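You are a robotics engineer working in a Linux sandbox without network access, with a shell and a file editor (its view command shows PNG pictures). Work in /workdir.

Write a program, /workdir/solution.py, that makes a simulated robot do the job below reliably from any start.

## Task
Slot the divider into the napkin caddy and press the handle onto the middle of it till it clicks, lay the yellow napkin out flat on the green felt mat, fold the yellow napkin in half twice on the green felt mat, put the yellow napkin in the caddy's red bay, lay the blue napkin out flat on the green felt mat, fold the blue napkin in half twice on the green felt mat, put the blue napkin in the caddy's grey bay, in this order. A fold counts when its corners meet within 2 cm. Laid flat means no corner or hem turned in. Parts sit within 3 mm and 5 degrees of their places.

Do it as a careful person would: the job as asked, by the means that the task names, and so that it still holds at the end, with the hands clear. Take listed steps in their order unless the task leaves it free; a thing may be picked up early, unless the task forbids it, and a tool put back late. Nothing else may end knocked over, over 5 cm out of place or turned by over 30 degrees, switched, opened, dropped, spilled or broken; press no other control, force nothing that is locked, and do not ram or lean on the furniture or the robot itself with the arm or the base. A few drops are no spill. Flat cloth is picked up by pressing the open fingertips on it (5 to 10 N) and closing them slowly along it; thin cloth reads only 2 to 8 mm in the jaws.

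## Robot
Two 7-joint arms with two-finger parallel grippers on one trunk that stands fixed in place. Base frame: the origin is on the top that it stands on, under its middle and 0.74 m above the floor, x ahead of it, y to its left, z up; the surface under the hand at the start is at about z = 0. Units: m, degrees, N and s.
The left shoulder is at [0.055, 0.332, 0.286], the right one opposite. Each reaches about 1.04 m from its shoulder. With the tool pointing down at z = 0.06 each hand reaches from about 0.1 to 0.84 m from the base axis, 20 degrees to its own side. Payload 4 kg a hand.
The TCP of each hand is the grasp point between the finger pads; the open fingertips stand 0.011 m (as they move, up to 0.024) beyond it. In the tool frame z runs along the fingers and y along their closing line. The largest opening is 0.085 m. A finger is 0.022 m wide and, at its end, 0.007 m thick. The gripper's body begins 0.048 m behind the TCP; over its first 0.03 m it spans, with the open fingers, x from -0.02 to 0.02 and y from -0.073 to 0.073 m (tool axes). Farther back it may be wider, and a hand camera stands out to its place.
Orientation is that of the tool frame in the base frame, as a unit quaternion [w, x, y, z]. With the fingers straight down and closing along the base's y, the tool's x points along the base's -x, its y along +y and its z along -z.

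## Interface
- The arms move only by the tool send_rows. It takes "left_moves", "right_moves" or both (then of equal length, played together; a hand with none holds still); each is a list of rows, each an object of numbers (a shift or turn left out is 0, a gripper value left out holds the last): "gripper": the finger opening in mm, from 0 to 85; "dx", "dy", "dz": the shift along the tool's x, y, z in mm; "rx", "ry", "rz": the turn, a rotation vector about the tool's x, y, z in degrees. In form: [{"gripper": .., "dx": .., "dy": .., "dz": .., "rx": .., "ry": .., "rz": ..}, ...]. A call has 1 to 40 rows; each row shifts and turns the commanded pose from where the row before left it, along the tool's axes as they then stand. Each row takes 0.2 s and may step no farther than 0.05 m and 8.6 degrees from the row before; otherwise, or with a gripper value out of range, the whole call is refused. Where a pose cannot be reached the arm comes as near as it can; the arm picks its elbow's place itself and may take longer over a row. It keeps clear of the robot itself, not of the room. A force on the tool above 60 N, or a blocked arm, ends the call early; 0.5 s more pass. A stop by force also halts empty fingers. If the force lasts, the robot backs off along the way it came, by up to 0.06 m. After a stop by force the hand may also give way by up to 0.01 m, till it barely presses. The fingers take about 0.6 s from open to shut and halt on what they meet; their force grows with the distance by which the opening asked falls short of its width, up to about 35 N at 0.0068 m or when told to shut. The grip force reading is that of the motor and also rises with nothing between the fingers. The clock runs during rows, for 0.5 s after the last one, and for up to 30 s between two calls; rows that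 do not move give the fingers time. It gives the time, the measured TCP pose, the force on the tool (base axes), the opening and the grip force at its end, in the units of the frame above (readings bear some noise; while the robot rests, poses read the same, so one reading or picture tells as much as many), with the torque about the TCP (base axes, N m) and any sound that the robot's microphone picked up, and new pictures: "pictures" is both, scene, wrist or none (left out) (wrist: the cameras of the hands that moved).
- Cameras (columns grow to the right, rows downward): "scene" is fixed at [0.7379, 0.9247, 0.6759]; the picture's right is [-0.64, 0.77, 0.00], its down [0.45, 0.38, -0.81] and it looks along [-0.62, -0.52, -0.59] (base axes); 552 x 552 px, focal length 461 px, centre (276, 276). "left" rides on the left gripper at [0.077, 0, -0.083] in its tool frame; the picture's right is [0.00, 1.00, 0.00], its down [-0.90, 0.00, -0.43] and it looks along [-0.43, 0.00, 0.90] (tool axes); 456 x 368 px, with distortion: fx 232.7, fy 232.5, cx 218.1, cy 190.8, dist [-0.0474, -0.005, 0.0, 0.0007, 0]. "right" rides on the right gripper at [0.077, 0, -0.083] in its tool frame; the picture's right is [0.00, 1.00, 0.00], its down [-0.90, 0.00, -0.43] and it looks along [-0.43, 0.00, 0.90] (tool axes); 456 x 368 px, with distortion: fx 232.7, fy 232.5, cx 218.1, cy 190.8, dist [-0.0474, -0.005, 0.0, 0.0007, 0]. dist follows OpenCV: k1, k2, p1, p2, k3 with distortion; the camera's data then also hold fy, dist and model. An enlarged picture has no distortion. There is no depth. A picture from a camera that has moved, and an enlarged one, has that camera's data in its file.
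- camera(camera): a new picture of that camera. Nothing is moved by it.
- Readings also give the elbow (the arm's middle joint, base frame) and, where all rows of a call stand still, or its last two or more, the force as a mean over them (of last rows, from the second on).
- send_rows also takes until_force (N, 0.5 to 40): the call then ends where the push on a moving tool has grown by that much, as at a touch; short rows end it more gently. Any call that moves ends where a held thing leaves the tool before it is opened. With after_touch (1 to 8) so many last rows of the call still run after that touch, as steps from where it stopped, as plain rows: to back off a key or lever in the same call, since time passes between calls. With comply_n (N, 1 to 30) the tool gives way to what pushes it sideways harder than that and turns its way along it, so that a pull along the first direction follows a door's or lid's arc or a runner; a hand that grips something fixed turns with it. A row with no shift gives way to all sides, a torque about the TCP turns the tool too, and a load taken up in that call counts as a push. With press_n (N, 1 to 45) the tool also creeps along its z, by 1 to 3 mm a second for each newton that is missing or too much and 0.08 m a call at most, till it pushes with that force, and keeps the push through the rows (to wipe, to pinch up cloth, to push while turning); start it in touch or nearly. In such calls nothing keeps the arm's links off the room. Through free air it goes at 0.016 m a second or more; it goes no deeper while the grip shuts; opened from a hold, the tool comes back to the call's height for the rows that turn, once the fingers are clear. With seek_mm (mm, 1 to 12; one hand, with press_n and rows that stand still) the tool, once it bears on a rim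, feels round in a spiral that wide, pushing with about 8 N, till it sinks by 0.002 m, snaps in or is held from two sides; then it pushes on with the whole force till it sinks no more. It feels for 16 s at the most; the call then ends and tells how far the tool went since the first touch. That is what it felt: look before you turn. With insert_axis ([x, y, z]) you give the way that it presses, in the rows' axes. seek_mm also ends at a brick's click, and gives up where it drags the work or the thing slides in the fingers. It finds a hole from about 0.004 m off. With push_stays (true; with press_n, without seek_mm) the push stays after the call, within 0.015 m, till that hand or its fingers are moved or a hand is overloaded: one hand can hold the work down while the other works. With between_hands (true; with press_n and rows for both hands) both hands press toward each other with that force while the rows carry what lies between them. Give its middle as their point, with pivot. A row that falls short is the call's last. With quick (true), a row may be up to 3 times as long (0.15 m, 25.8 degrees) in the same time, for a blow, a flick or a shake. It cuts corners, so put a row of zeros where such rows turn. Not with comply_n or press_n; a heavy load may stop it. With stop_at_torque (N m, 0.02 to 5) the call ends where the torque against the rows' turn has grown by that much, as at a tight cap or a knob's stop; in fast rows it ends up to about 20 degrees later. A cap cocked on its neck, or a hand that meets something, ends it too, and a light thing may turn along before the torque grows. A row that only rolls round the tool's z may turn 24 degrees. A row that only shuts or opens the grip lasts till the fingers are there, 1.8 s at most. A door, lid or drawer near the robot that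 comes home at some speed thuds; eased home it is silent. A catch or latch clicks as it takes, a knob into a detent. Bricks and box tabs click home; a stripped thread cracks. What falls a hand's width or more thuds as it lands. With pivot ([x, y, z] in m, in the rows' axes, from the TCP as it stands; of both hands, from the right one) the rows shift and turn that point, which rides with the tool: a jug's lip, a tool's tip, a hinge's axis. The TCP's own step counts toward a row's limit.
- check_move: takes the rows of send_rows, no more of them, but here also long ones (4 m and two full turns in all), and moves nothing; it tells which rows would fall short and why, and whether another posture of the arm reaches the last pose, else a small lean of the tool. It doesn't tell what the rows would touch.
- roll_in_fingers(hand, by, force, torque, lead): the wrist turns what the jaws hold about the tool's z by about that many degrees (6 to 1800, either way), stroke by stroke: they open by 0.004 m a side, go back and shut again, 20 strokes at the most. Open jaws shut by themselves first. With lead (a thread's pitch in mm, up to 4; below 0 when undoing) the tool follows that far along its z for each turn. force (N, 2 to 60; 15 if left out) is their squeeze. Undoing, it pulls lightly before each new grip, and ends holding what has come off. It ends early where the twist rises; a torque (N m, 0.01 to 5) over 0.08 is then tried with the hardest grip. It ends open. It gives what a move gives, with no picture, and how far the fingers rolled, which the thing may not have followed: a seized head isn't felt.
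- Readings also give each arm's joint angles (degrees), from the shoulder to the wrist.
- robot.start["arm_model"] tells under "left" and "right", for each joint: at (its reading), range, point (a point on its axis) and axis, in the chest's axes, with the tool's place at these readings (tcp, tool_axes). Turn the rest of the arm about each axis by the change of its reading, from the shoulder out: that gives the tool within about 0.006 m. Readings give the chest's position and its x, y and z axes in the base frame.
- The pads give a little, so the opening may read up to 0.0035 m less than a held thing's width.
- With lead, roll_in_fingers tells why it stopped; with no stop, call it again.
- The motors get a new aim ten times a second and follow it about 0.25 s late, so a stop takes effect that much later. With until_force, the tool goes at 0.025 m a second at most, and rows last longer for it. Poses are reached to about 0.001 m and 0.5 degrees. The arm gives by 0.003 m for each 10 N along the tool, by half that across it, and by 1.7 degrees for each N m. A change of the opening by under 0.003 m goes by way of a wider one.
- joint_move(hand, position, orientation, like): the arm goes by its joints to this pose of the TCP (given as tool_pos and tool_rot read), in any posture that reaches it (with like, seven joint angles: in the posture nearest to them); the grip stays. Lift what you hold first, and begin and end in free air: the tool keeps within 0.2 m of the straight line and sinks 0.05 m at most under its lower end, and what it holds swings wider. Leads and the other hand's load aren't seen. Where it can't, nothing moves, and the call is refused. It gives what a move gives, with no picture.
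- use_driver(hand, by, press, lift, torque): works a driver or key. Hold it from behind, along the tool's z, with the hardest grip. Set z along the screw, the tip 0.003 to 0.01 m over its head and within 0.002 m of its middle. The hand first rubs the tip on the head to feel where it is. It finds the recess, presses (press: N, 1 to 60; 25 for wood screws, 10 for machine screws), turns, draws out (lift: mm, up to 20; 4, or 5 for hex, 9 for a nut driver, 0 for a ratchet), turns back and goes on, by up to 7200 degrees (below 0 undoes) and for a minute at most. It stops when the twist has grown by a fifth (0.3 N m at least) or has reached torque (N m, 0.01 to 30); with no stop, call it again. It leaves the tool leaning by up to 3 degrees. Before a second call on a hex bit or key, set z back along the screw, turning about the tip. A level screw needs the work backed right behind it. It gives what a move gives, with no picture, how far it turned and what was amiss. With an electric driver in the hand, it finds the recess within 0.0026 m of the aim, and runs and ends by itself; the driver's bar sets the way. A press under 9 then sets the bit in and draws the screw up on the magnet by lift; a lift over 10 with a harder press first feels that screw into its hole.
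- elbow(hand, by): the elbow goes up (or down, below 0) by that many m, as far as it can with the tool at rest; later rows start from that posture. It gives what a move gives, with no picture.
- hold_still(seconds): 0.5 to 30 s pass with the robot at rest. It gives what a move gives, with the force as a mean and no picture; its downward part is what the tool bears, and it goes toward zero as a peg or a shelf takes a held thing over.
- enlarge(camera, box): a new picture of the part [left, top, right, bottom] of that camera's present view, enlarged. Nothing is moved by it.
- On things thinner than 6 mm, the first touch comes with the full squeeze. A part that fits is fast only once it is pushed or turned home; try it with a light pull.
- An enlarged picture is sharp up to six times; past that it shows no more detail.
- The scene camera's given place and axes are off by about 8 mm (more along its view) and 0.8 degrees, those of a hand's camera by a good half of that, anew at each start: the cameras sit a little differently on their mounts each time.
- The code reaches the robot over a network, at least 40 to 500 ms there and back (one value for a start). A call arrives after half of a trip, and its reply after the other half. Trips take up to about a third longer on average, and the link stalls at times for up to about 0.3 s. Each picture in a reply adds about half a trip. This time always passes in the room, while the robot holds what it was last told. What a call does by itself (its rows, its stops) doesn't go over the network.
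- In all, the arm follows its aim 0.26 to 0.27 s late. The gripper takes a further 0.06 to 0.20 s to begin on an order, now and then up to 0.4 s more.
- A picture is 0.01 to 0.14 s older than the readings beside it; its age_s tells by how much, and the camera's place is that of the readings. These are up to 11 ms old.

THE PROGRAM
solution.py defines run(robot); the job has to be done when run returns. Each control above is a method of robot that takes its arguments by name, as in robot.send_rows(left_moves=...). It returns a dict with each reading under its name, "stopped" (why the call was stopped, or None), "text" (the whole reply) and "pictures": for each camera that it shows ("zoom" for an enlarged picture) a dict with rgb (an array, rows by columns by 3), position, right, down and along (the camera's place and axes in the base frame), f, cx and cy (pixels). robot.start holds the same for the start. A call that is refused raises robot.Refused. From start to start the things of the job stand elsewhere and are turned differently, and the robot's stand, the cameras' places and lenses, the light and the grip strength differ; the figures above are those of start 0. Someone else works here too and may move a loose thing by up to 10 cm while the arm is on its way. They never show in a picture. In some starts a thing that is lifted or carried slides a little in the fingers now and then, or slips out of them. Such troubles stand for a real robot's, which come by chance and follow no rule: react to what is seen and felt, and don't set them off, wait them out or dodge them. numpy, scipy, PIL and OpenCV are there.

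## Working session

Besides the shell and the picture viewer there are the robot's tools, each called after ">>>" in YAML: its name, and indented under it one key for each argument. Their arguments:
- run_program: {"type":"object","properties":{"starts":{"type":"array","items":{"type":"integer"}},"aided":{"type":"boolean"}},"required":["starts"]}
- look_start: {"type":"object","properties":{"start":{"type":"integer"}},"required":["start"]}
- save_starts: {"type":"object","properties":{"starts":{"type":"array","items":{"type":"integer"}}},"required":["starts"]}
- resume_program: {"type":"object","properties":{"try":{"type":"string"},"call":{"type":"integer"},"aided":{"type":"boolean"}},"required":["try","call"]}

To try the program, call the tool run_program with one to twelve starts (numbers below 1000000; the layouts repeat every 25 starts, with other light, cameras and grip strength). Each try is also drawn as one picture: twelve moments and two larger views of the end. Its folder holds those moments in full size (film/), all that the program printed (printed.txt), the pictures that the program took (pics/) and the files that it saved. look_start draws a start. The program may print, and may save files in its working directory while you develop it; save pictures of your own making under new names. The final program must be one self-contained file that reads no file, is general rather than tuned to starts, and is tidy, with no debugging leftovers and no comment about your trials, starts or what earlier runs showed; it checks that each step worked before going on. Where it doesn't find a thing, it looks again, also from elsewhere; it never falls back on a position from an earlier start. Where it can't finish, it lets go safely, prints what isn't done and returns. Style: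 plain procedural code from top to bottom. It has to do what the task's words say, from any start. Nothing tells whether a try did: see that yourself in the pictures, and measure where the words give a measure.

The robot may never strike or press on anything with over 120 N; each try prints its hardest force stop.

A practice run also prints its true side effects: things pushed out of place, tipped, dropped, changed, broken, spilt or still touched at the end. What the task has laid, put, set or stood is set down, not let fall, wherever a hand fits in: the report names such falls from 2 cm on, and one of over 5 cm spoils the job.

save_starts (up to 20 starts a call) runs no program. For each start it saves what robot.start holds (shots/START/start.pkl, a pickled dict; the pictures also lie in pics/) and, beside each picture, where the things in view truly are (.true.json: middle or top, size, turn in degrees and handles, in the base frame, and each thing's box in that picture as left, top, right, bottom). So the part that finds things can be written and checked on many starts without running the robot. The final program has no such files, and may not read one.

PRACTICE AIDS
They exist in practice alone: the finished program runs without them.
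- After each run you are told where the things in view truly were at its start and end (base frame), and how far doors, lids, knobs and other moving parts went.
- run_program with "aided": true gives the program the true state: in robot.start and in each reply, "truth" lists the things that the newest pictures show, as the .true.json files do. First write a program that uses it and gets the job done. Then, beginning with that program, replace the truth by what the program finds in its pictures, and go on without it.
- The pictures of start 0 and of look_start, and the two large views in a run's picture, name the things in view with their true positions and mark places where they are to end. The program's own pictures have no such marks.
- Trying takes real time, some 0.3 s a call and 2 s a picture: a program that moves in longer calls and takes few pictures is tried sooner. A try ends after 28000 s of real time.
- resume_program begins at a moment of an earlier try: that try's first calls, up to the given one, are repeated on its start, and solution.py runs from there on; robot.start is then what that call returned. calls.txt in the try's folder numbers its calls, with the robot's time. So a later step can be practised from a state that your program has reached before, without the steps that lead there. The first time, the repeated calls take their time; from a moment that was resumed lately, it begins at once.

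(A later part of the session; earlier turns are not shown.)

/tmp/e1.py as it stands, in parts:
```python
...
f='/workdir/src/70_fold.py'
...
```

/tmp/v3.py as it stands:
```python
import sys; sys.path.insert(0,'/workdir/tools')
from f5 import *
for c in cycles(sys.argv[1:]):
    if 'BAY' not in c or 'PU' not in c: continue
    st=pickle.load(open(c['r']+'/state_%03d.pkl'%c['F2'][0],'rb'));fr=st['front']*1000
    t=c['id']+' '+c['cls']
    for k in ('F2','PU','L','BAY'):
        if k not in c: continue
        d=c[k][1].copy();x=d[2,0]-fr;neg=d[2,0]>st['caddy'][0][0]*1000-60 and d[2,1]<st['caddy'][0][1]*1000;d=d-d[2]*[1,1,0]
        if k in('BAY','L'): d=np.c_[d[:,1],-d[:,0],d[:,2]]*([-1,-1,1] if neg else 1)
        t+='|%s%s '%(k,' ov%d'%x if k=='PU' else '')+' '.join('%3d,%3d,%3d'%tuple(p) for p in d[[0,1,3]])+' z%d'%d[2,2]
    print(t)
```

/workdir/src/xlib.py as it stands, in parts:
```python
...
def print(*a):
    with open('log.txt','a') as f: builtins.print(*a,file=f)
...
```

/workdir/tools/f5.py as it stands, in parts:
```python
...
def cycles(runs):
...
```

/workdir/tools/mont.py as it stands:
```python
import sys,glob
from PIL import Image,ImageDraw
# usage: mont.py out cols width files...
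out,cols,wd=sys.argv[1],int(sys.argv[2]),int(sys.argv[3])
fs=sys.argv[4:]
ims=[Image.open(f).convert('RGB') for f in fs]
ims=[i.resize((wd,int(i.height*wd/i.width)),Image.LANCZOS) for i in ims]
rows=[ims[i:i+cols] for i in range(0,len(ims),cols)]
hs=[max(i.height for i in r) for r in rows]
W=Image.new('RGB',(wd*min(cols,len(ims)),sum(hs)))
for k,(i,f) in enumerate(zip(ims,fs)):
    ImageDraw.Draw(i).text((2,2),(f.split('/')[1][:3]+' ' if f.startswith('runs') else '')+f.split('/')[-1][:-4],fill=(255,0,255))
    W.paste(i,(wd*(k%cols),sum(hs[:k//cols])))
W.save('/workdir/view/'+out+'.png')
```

```bash
cd /workdir && for r in runs/094_*; do echo -n "${r##*start} "; grep -h "plan first_fold" $r/log.txt | sed 's/.*first_fold//' | tr '\n' ' '; grep "MARK" $r/log.txt | sed -n '6p;$p' | sed 's/MARK look real//' | tr '\n' ' '; echo; done; for r in runs/093_start98[3-7]; do grep "MARK" $r/log.txt | sed -n '6p;$p' | sed 's/MARK look real//' | tr '\n' ' '; done; python3 tools/mont.py a 7 250 $(ls runs/094_start1116/d/*pick.png | head -7) $(ls runs/094_start1119/d/*pick.png | head -7) $(ls runs/094_start1105/d/*pick.png | head -7) $(ls runs/094_start1109/d/*pick.png | tail -5) $(ls runs/094_start1110/d/*pick.png | tail -3 | head -2)
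```

```text
1100  3.1483 [[89, 0, -6], [0, 0, 0]] [[89, 0, 0], [0, -8, 0]] [98 260s]  527 [190 471s]  1321 
1101  2.8126 [[87, 0, -6], [0, 0, 0]] [[87, 0, 0], [0, -8, 0]] [96 257s]  537 [178 476s]  1064 
1102  2.884 [[86, 0, -6], [0, 0, 0]] [[86, 0, 0], [0, -8, 0]]  4.0764 [[92, 0, -6], [0, 0, 0]] [[92, 0, 0], [0, -8, 0]] [100 260s]  533 [307 761s]  1992 
1105 [106 296s]  636 [165 473s]  1226 
1109  6.5718 [[87, 0, -6], [0, 0, 0]] [[87, 0, 0], [0, -8, 10]] [104 289s]  576 [171 486s]  1196 
1110  6.7245 [[86, 0, -6], [0, 0, 0]] [[86, 0, 0], [0, -8, 10]] [97 273s]  538 [174 491s]  1133 
1111  8.5895 [[87, 0, -6], [0, 0, 0]] [[87, 0, 0], [0, -8, 10]] [100 265s]  539 [466 1680s]  6798 
1112 
1114  3.209 [[91, 0, -6], [0, 0, 0]] [[91, 0, 0], [0, -8, 0]] [99 277s]  555 [216 573s]  1434 
1116 [101 283s]  568 [165 481s]  1150 
1119 [105 316s]  689 [157 473s]  1144 
1121  2.7865 [[86, 0, -6], [0, 0, 0]] [[86, 0, 0], [0, -8, 0]]  3.0773 [[90, 0, -6], [0, 0, 0]] [[90, 0, 0], [0, -8, 0]] [104 277s]  606 [263 650s]  1624 
[95 246s]  485 [176 488s]  958 [86 218s]  419 [194 483s]  1122 
```

View /workdir/view/a.png

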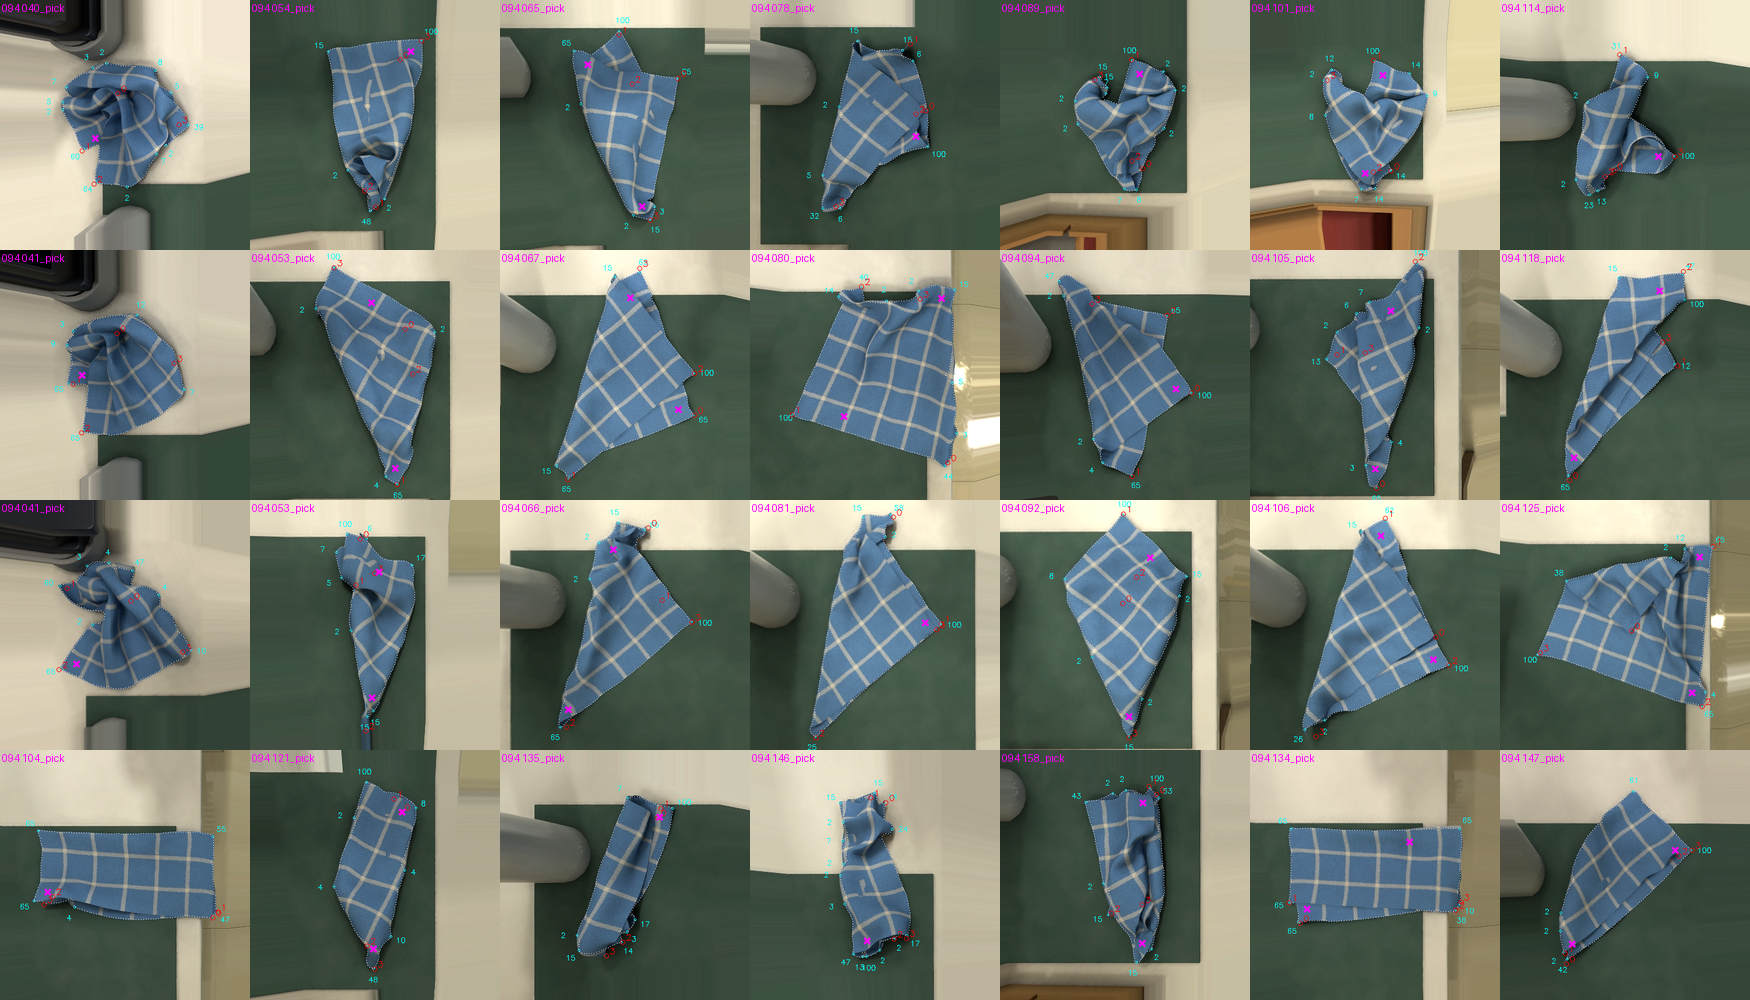

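```bash
cd /workdir && for s in 1100 1111 1114 1102 1121; do echo -n "$s "; grep -h "NOTE" runs/094_start$s/log.txt | sed 's/.*NOTE//' | tr '\n' ';' | sed 's/.*F1@//; s/BAY.*//'; echo; done; python3 /tmp/v3.py 094 | cut -c1-150; python3 /tmp/v3.py 093 | cut -c1-220; grep -l "BAY" runs/0[789][0-9]_*/log.txt | grep -v 094 | while read f; do awk '/NOTE BAY/{b=1;next} b&&/NOTE rect/{b=2;next} b==2{print FILENAME, substr($0,1,60); b=0}' $f; done | head -20; python3 tools/mont.py a 6 290 $(for s in 1100 1111 1102; do ls runs/094_start$s/d/*fold1.png | tail -1; ls runs/094_start$s/d/*fold2.png | head -1;  ls runs/094_start$s/d/*pushed.png; ls runs/094_start$s/d/*half.png | tail -1; ls runs/094_start$s/d/*shut.png | tail -1; ls runs/094_start$s/d/*hang.png | tail -1; done)
```

```text
1100 110 10 16; rect 270 132 g6 s4; depth 26; W 0.0023; end 11 -6 131; F2@124 16; rect 138 135 g2 s7; ov -10 -13 -4 -13; end -29 3 134; end 37 -1 133; PU 29 ov -1 27 19 15; end 28 -1 133; W 0.0022; H 216 0.0022; 
1111 100 3 9; rect 270 133 g8 s5; depth 26; W 0.0017; end 3 -10 133; F2@114 8; rect 138 135 g4 s8; ov 21 21 21 19; end 2 -3 133; end 13 -4 133; PU 19 ov 24 26 28 14; end 6 -4 133; W 0.0036; H 60 0.0036; 
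1114 119 2 17; rect 273 129 g5 s3; depth 23; W 0.002; end 2 -7 134; F2@134 11; rect 140 134 g4 s8; ov 23 18 17 23; end 3 0 137; end 10 1 139; PU 14 ov 27 22 21 31; end 2 2 138; W 0.0031; H 32 0.0031; 
1102 190 2 26; rect 270 132 g4 s1; depth 29; W 0.0022; end 10 -1 132; F2@205 26; rect 139 137 g6 s10; ov 19 11 25 18; end 2 1 134; end 12 1 133; PU 28 ov 26 21 32 25; end 2 1 133; W 0.0039; H 37 0.0029; 
1121 186 10 15; rect 271 131 g7 s5; depth 27; W 0.0022; end 12 -3 134; F2@201 21; rect 139 134 g2 s8; ov 1 -7 -5 -8; end -24 -1 133; end -7 -2 133; PU 23 ov 35 27 25 22; end 1 -2 132; W 0.0036; H 25 0.0028; 
1100b o|F2  -1,  5,  8   8, -9,  8   5,  3,  4 z8|PU ov15  12,  7,-44   4, -5,-52 -17,  3,-50 z-46|BAY -126,-141, 30 -21,-29,  1 -21,-39,  1 z7
1102b o|F2 -10, -1, 24   8,-13,  8   4, -1,  4 z4|PU ov25  -4,  2, 16   7,-13, -6   1, -1,-10 z-7|BAY  -5,  7, 60   8, -5, 48  -5,  1, 32 z36
1111b e|F2  -3,  1, 11  -2, -5, 10   0,  0,  4 z5|PU ov24   4,  1,-16   2, -4,-19 -10, -1,-30 z-25|BAY   1, 11, 35   1,  9, 34 -11,-29, 34 z21
1114b o|F2   3,  1, 15   6, -4,  5   1,  2,  4 z5|PU ov22   9,  0, -3   5, -5,-16  -1,  2,-13 z-13|BAY   1, 17, 38   2,  1, 26  -1,  0, 15 z19
1121b o|F2   1,  5, 14  10,-10, 19   9,  7,  6 z6|PU ov22   5,  3, -1  13,-10, -2   3,  8,-13 z-10|BAY   3,  6, 40   7, -1, 48   0,  4, 24 z32
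1000y e|F2  -7,  5, 12   0, -5,  9   4, -1,  8 z7|PU ov18  10,  3, -4  12, -6,-11   2, -2,-26 z-24|L -11,  5, 53  -7,  0, 44   0, -2, 37 z40|BAY  -3,  5, 13   2, -1, 10   1, -5,  7 z8
1001y e|F2  -3,  9,  9  -3,  3,  6 -12,  6,  4 z5|PU ov26  -1, 11,  4  -2,  5, -1 -16, 10,  0 z-6|L -11, 15, 41  -4,  8, 41   1,  7, 27 z46|BAY -15, 16, 13 -10, 10,  8 -18,  5,  7 z7
987y e|F2  -2,  1, 12  -2, -8,  6 -10, -2,  4 z5|PU ov22   5,  1,-11  -1, -7,-17  -7, -5,-10 z-19|L  -9,  5, 54  -1, -1, 51   1, -1, 30 z50|BAY  -9, 12, 10  -5,  3,  7 -21,  4,  7 z7
988y o|F2  -6, 12,  6   4,  8,  5   5, -3,  4 z4|PU ov23   2, 14, -9   8,  7,-17   2, -2,-19 z-16|L  -2, 12, 46   2,  8, 51   1, -1, 47 z45|BAY -10, 17, 10   1, 11, 10   2, -1,  7 z8
989y e|F2  -7,  3, 19   1, -2,  6  -5,  0,  4 z5|PU ov20   7,  5, -7   1, -2,-23  -7, -1,-21 z-23|L -11,  3, 55   2,  1, 52  -9,-13, 26 z47|BAY  -8,  4, 32   1,  4, 21 -10,-12,  6 z20
990y o|F2   0,  2,  7   3, -4,  8   2, -1,  4 z4|PU ov-16  19, -4,  1   8, -1,  4   1, -1,  1 z1|BAY   4, 19,  1   1,  8,  4   1,  1,  1 z1
991y e|F2 -10,  4,  9  -4,  4,  9  -4,  3,  4 z4|PU ov30  -3,  5, -9   1,  5,-13  -3,  3,-16 z-19|L  -6,  3, 49  -1,  4, 52  -2,  6, 45 z53|BAY -13,  5, 12  -5,  6, 12  -4,  4,  7 z7
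992y o|F2  -4,  2,  4   4, -8, 10  -1,  0,  4 z4|PU ov22  -2,  3,-10   7, -7, -7  -2,  1,-11 z-12|L  -2,  7, 42   1, -6, 47   5,  1, 41 z45|BAY  -8,  4,  7  -1, -6, 13  -1,  0,  7 z8
993y o|F2  -9,  7,  8  10,  1, 12   9,-20,  4 z4|PU ov25  -4, 10,  1  12,  0,  1   2,-18, -9 z-8|L  -4,  9, 43   2,  1, 54  -6,-16, 47 z43|BAY -15, 14, 16   5,  3,  9   0,-17,  7 z7
994y o|F2  -1, 10,  4  15, -8,  5   9,  3,  4 z5|PU ov17  -3, 10, -5  14, -9, -4   4,  3, -9 z-2|L  -1, 16, 32   5, -5, 51   4,  6, 40 z38|BAY -12, 13,  7   9, -4,  8   4,  6,  7 z8
995y e|F2 -10, -6, 14  -4, -5,  5  -6,  2,  4 z4|PU ov22  -5, -3,  6  -3, -4, -7  -7,  1,-11 z-11|L -10, -3, 43  -2, -2, 47   9,  0, 32 z50|BAY -11, -2, 19  -4, -3,  9  -7,  3,  7 z7
runs/071_start600/log.txt [209 549s] TRUTH  yellow napkin [[0.291, 0.312, 0.004], [0.2
runs/071_start603/log.txt [221 513s] TRUTH  yellow napkin [[0.278, 0.395, 0.004], [0.2
runs/071_start604/log.txt [183 438s] MARK step3 real 1321
runs/071_start605/log.txt [228 521s] TRUTH  yellow napkin [[0.279, 0.333, 0.004], [0.2
runs/071_start609/log.txt [223 642s] TRUTH  yellow napkin [[0.306, 0.636, 0.003], [0.2
runs/071_start613/log.txt [333 811s] TRUTH  yellow napkin [[0.346, 0.505, 0.008], [0.2
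runs/071_start618/log.txt [423 1052s] MARK step3 real 3633
runs/071_start619/log.txt [240 590s] MARK step3 real 1868
runs/072_start616/log.txt [177 434s] TRUTH  blue napkin [[0.041, 0.103, 0.006], [-0.01
runs/072_start701/log.txt [164 418s] TRUTH  blue napkin [[0.137, 0.017, 0.001], [0.049
runs/072_start702/log.txt [164 448s] TRUTH  blue napkin [[0.101, 0.076, 0.001], [0.017
runs/072_start703/log.txt [176 452s] TRUTH  blue napkin [[0.115, 0.084, 0.01], [0.019,
runs/072_start704/log.txt [228 554s] TRUTH  blue napkin [[0.162, 0.036, 0.001], [0.067
runs/072_start707/log.txt [202 487s] TRUTH  blue napkin [[0.093, 0.046, 0.001], [0.04,
runs/072_start709/log.txt [173 433s] TRUTH  blue napkin [[0.096, 0.099, 0.004], [-0.00
runs/072_start713/log.txt [191 478s] TRUTH  yellow napkin [[0.343, 0.352, 0.004], [0.3
runs/072_start718/log.txt [181 422s] TRUTH  blue napkin [[0.159, 0.061, 0.001], [0.057
runs/073_start806/log.txt [213 550s] TRUTH  blue napkin [[0.132, 0.047, 0.001], [0.028
runs/073_start812/log.txt [145 363s] TRUTH  blue napkin [[0.047, 0.109, 0.004], [-0.05
runs/073_start814/log.txt [188 470s] TRUTH  yellow napkin [[0.248, 0.265, 0.004], [0.3
```

View /workdir/view/a.png

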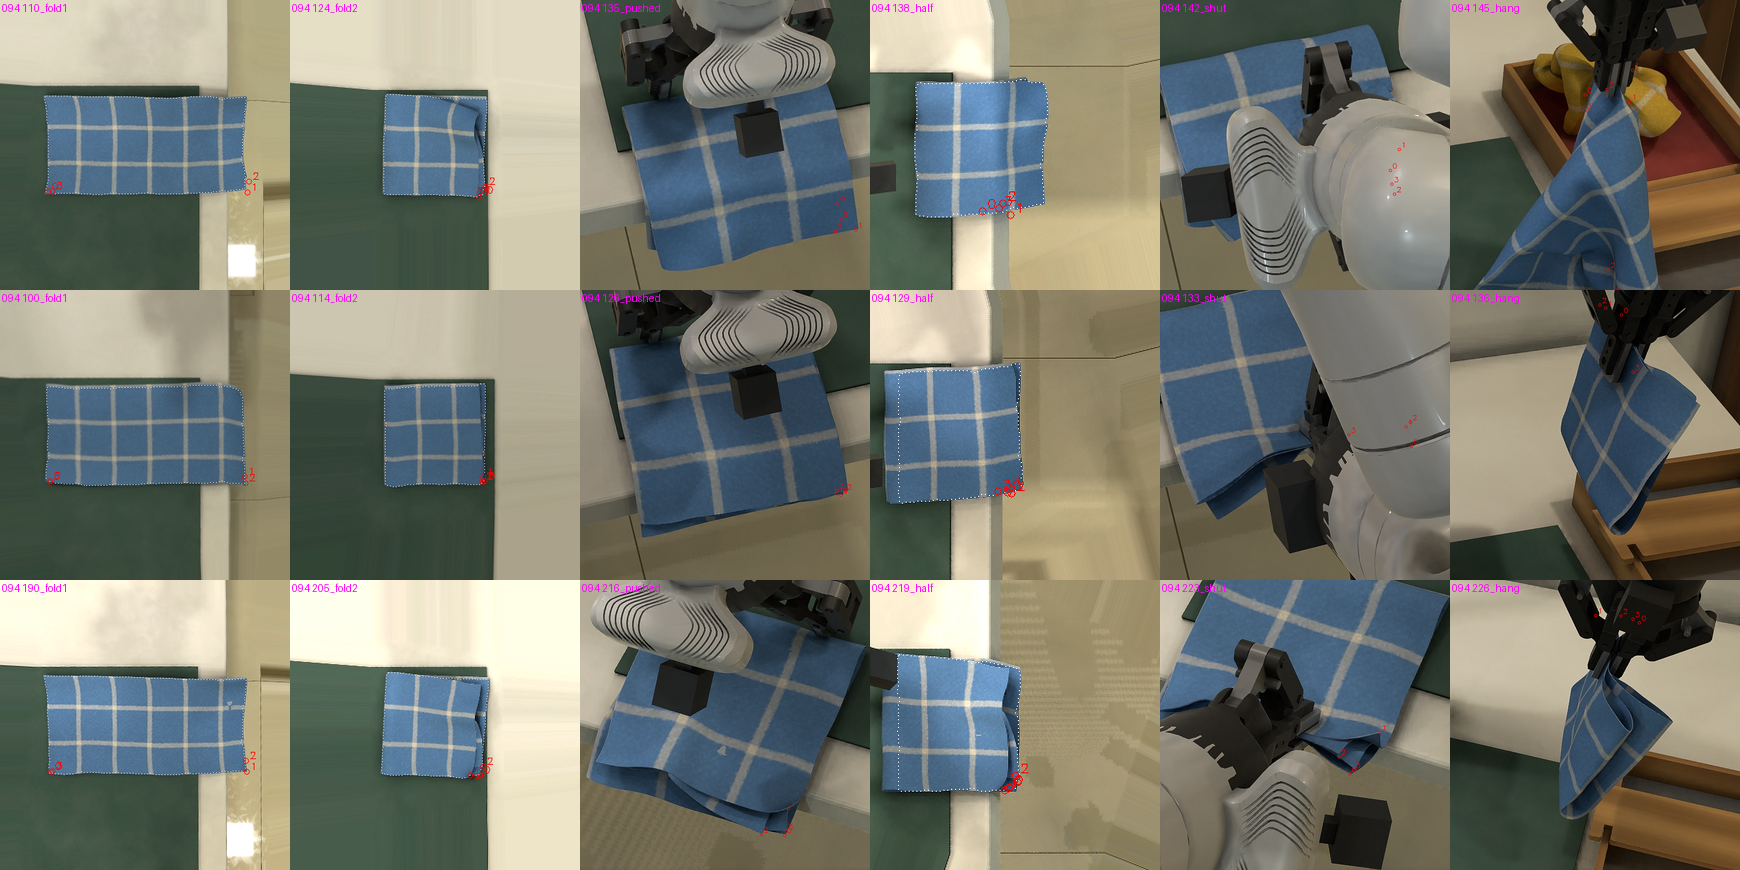

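```bash
cd /workdir && cat > /tmp/w1.py <<'E'
import sys; sys.path.insert(0,'/workdir/tools')
from f5 import *
rows=[]
for c in cycles(['073','074','075','086','087','093','094']):
    if 'F1' not in c: continue
    n,q=c['flat'];f=c['F1'][1]
    for l in open(c['r']+'/calls.log'):
        if int(l.split()[0])>n and 'press_down' in l:
            P=[np.array(eval(x)) for x in re.findall(r'[LR] ([-\d.,]+) w',l)];break
    o=[P[0][0]-(q[0,0]+q[1,0])/2,P[1][0]-(q[2,0]+q[3,0])/2]
    rows.append((c['cls'],o[1],'%s:%d,%d>%d,%d|%d,%d'%(c['id'][-1],*np.round(o),*(f[0]-f[1])[:2],*(f[3]-f[2])[:2]),o,np.r_[(f[0]-f[1])[:2],(f[3]-f[2])[:2]]))
for k in 'eo':
    R=sorted([r for r in rows if r[0]==k],key=lambda r:r[1]);print(k,'  '.join(r[2] for r in R))
    R=[r for r in R if abs(r[4][3])<9];X=np.array([r[3]+[1] for r in R]);Y=np.array([r[4] for r in R]);print(np.linalg.lstsq(X,Y,rcond=None)[0].round(2))
E
python3 /tmp/w1.py; cat runs/0[789][3-7]_*/log.txt | grep -E "NOTE (W|H) " | sed 's/.*NOTE //' | tr '\n' ' ' | grep -oE "W [0-9.]+ H [0-9]+ [0-9.]+" | sed 's/0\.00//g; s/W //; s/ H /:/; s/ /:/' | sort | tr '\n' ' '
```

```text
0.0119:43:42 0.0131:59:25 0.0136:40:43 22:216:22 25:188:25 27:22:27 29:51:29 31:32:31 31:46:29 31:60:31 31:8:31 32:20:27 32:21:26 32:24:3 32:25:32 32:33:3 32:38:27 32:41:32 33:21:25 33:27:33 33:28:31 34:14:27 34:47:26 35:20:35 35:22:28 35:26:34 35:27:35 35:30:3 35:32:32 35:37:33 35:38:29 36:25:28 36:29:34 36:40:34 36:45:32 36:47:33 36:60:36 37:14:27 37:15:25 37:43:38 38:24:31 38:26:29 38:35:3 39:37:29 41:25:27 41:26:33 41:44:34 44:35:35 4:19:34 4:20:29 4:31:31 4:32:34 4:37:32 Traceback (most recent call last):
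  File "/tmp/w1.py", line 10, in <module>
    o=[P[0][0]-(q[0,0]+q[1,0])/2,P[1][0]-(q[2,0]+q[3,0])/2]
                                 ~^^^
IndexError: list index out of range
```

```bash
cd /workdir && sed -i "s/and 'press_down' in l/and 'press_down' in l and ' L ' in l and ' R ' in l/" /tmp/w1.py && python3 /tmp/w1.py
```

```text
e b:5,-14>1,4|-10,-38  b:5,-12>-1,2|-9,-35  b:5,-10>-8,9|-14,13  b:5,-9>-8,13|-18,-33  y:2,-9>14,2|11,-2  y:0,-8>20,2|6,1  b:4,-8>-4,4|-23,-12  y:-2,-8>1,8|7,-1  b:4,-8>1,9|-1,1  y:1,-8>1,8|12,-6  y:1,-8>2,-1|5,3  y:2,-6>10,7|9,-1  y:0,-6>3,5|5,0  y:3,-5>19,7|10,8  y:0,-5>10,2|6,-4  y:0,-5>-2,11|1,-3  y:0,-5>17,9|5,1  y:2,-4>16,9|5,1  y:-1,-4>3,8|11,-5  y:2,-4>5,4|10,5  y:2,-4>6,13|4,0  y:1,-4>9,1|6,1  y:2,-3>10,2|6,2  y:-1,-3>-3,2|3,2  y:1,-3>5,3|8,0  y:1,-2>5,-2|12,6  y:1,-2>4,3|7,1  y:2,-2>9,10|6,0  y:1,-2>4,9|8,1  y:0,-2>3,8|8,1  y:3,-2>18,3|9,0  y:2,-1>8,0|10,4  y:-1,0>-1,11|1,3  y:-1,0>8,0|12,2  y:3,1>3,8|4,1
[[ 1.48  0.11 -0.11  0.6 ]
 [-0.31 -0.03  0.07  0.36]
 [ 4.27  5.14  7.24  1.64]]
o y:-14,-17>-273,-4|-271,-7  y:-11,-14>-273,-5|-271,-7  y:-8,-13>-273,-6|-271,-9  y:-5,-9>-273,-5|-271,-8  y:-1,-6>3,6|0,0  y:-1,-6>0,11|1,2  y:0,-5>5,4|0,-1  y:1,-5>-16,5|-9,-27  y:-2,-5>-10,11|-14,-16  y:-1,-4>5,13|-3,-2  y:-1,-4>1,7|-2,5  y:-1,-4>-6,5|-13,-14  y:1,-4>-7,74|-23,23  y:0,-3>-3,16|-2,-2  y:-1,-3>-1,7|0,-2  y:-4,-2>-1,5|-6,0  y:1,-2>0,8|-5,-2  y:1,-2>1,7|-4,0  y:1,-2>3,3|5,-2  y:0,-2>-8,9|1,2  y:1,-1>4,9|1,0  b:-6,-1>8,4|-2,0  y:0,-1>-14,73|-27,2  y:1,-1>6,13|-4,3  y:0,0>-8,18|-12,1  y:0,0>-27,75|-33,-17  b:-5,0>1,15|-2,1  y:0,1>-1,13|-3,1  b:-5,1>-5,14|-9,6  y:0,1>-2,15|-6,-1  b:-5,2>-2,15|-6,1  y:0,2>-7,8|-7,-5  y:1,2>-1,9|-1,2  y:3,2>1,12|2,2
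[[ 8.39  0.2   8.55  0.03]
 [10.6   1.09 10.24  0.45]
 [15.19 14.09 12.01  0.89]]
```

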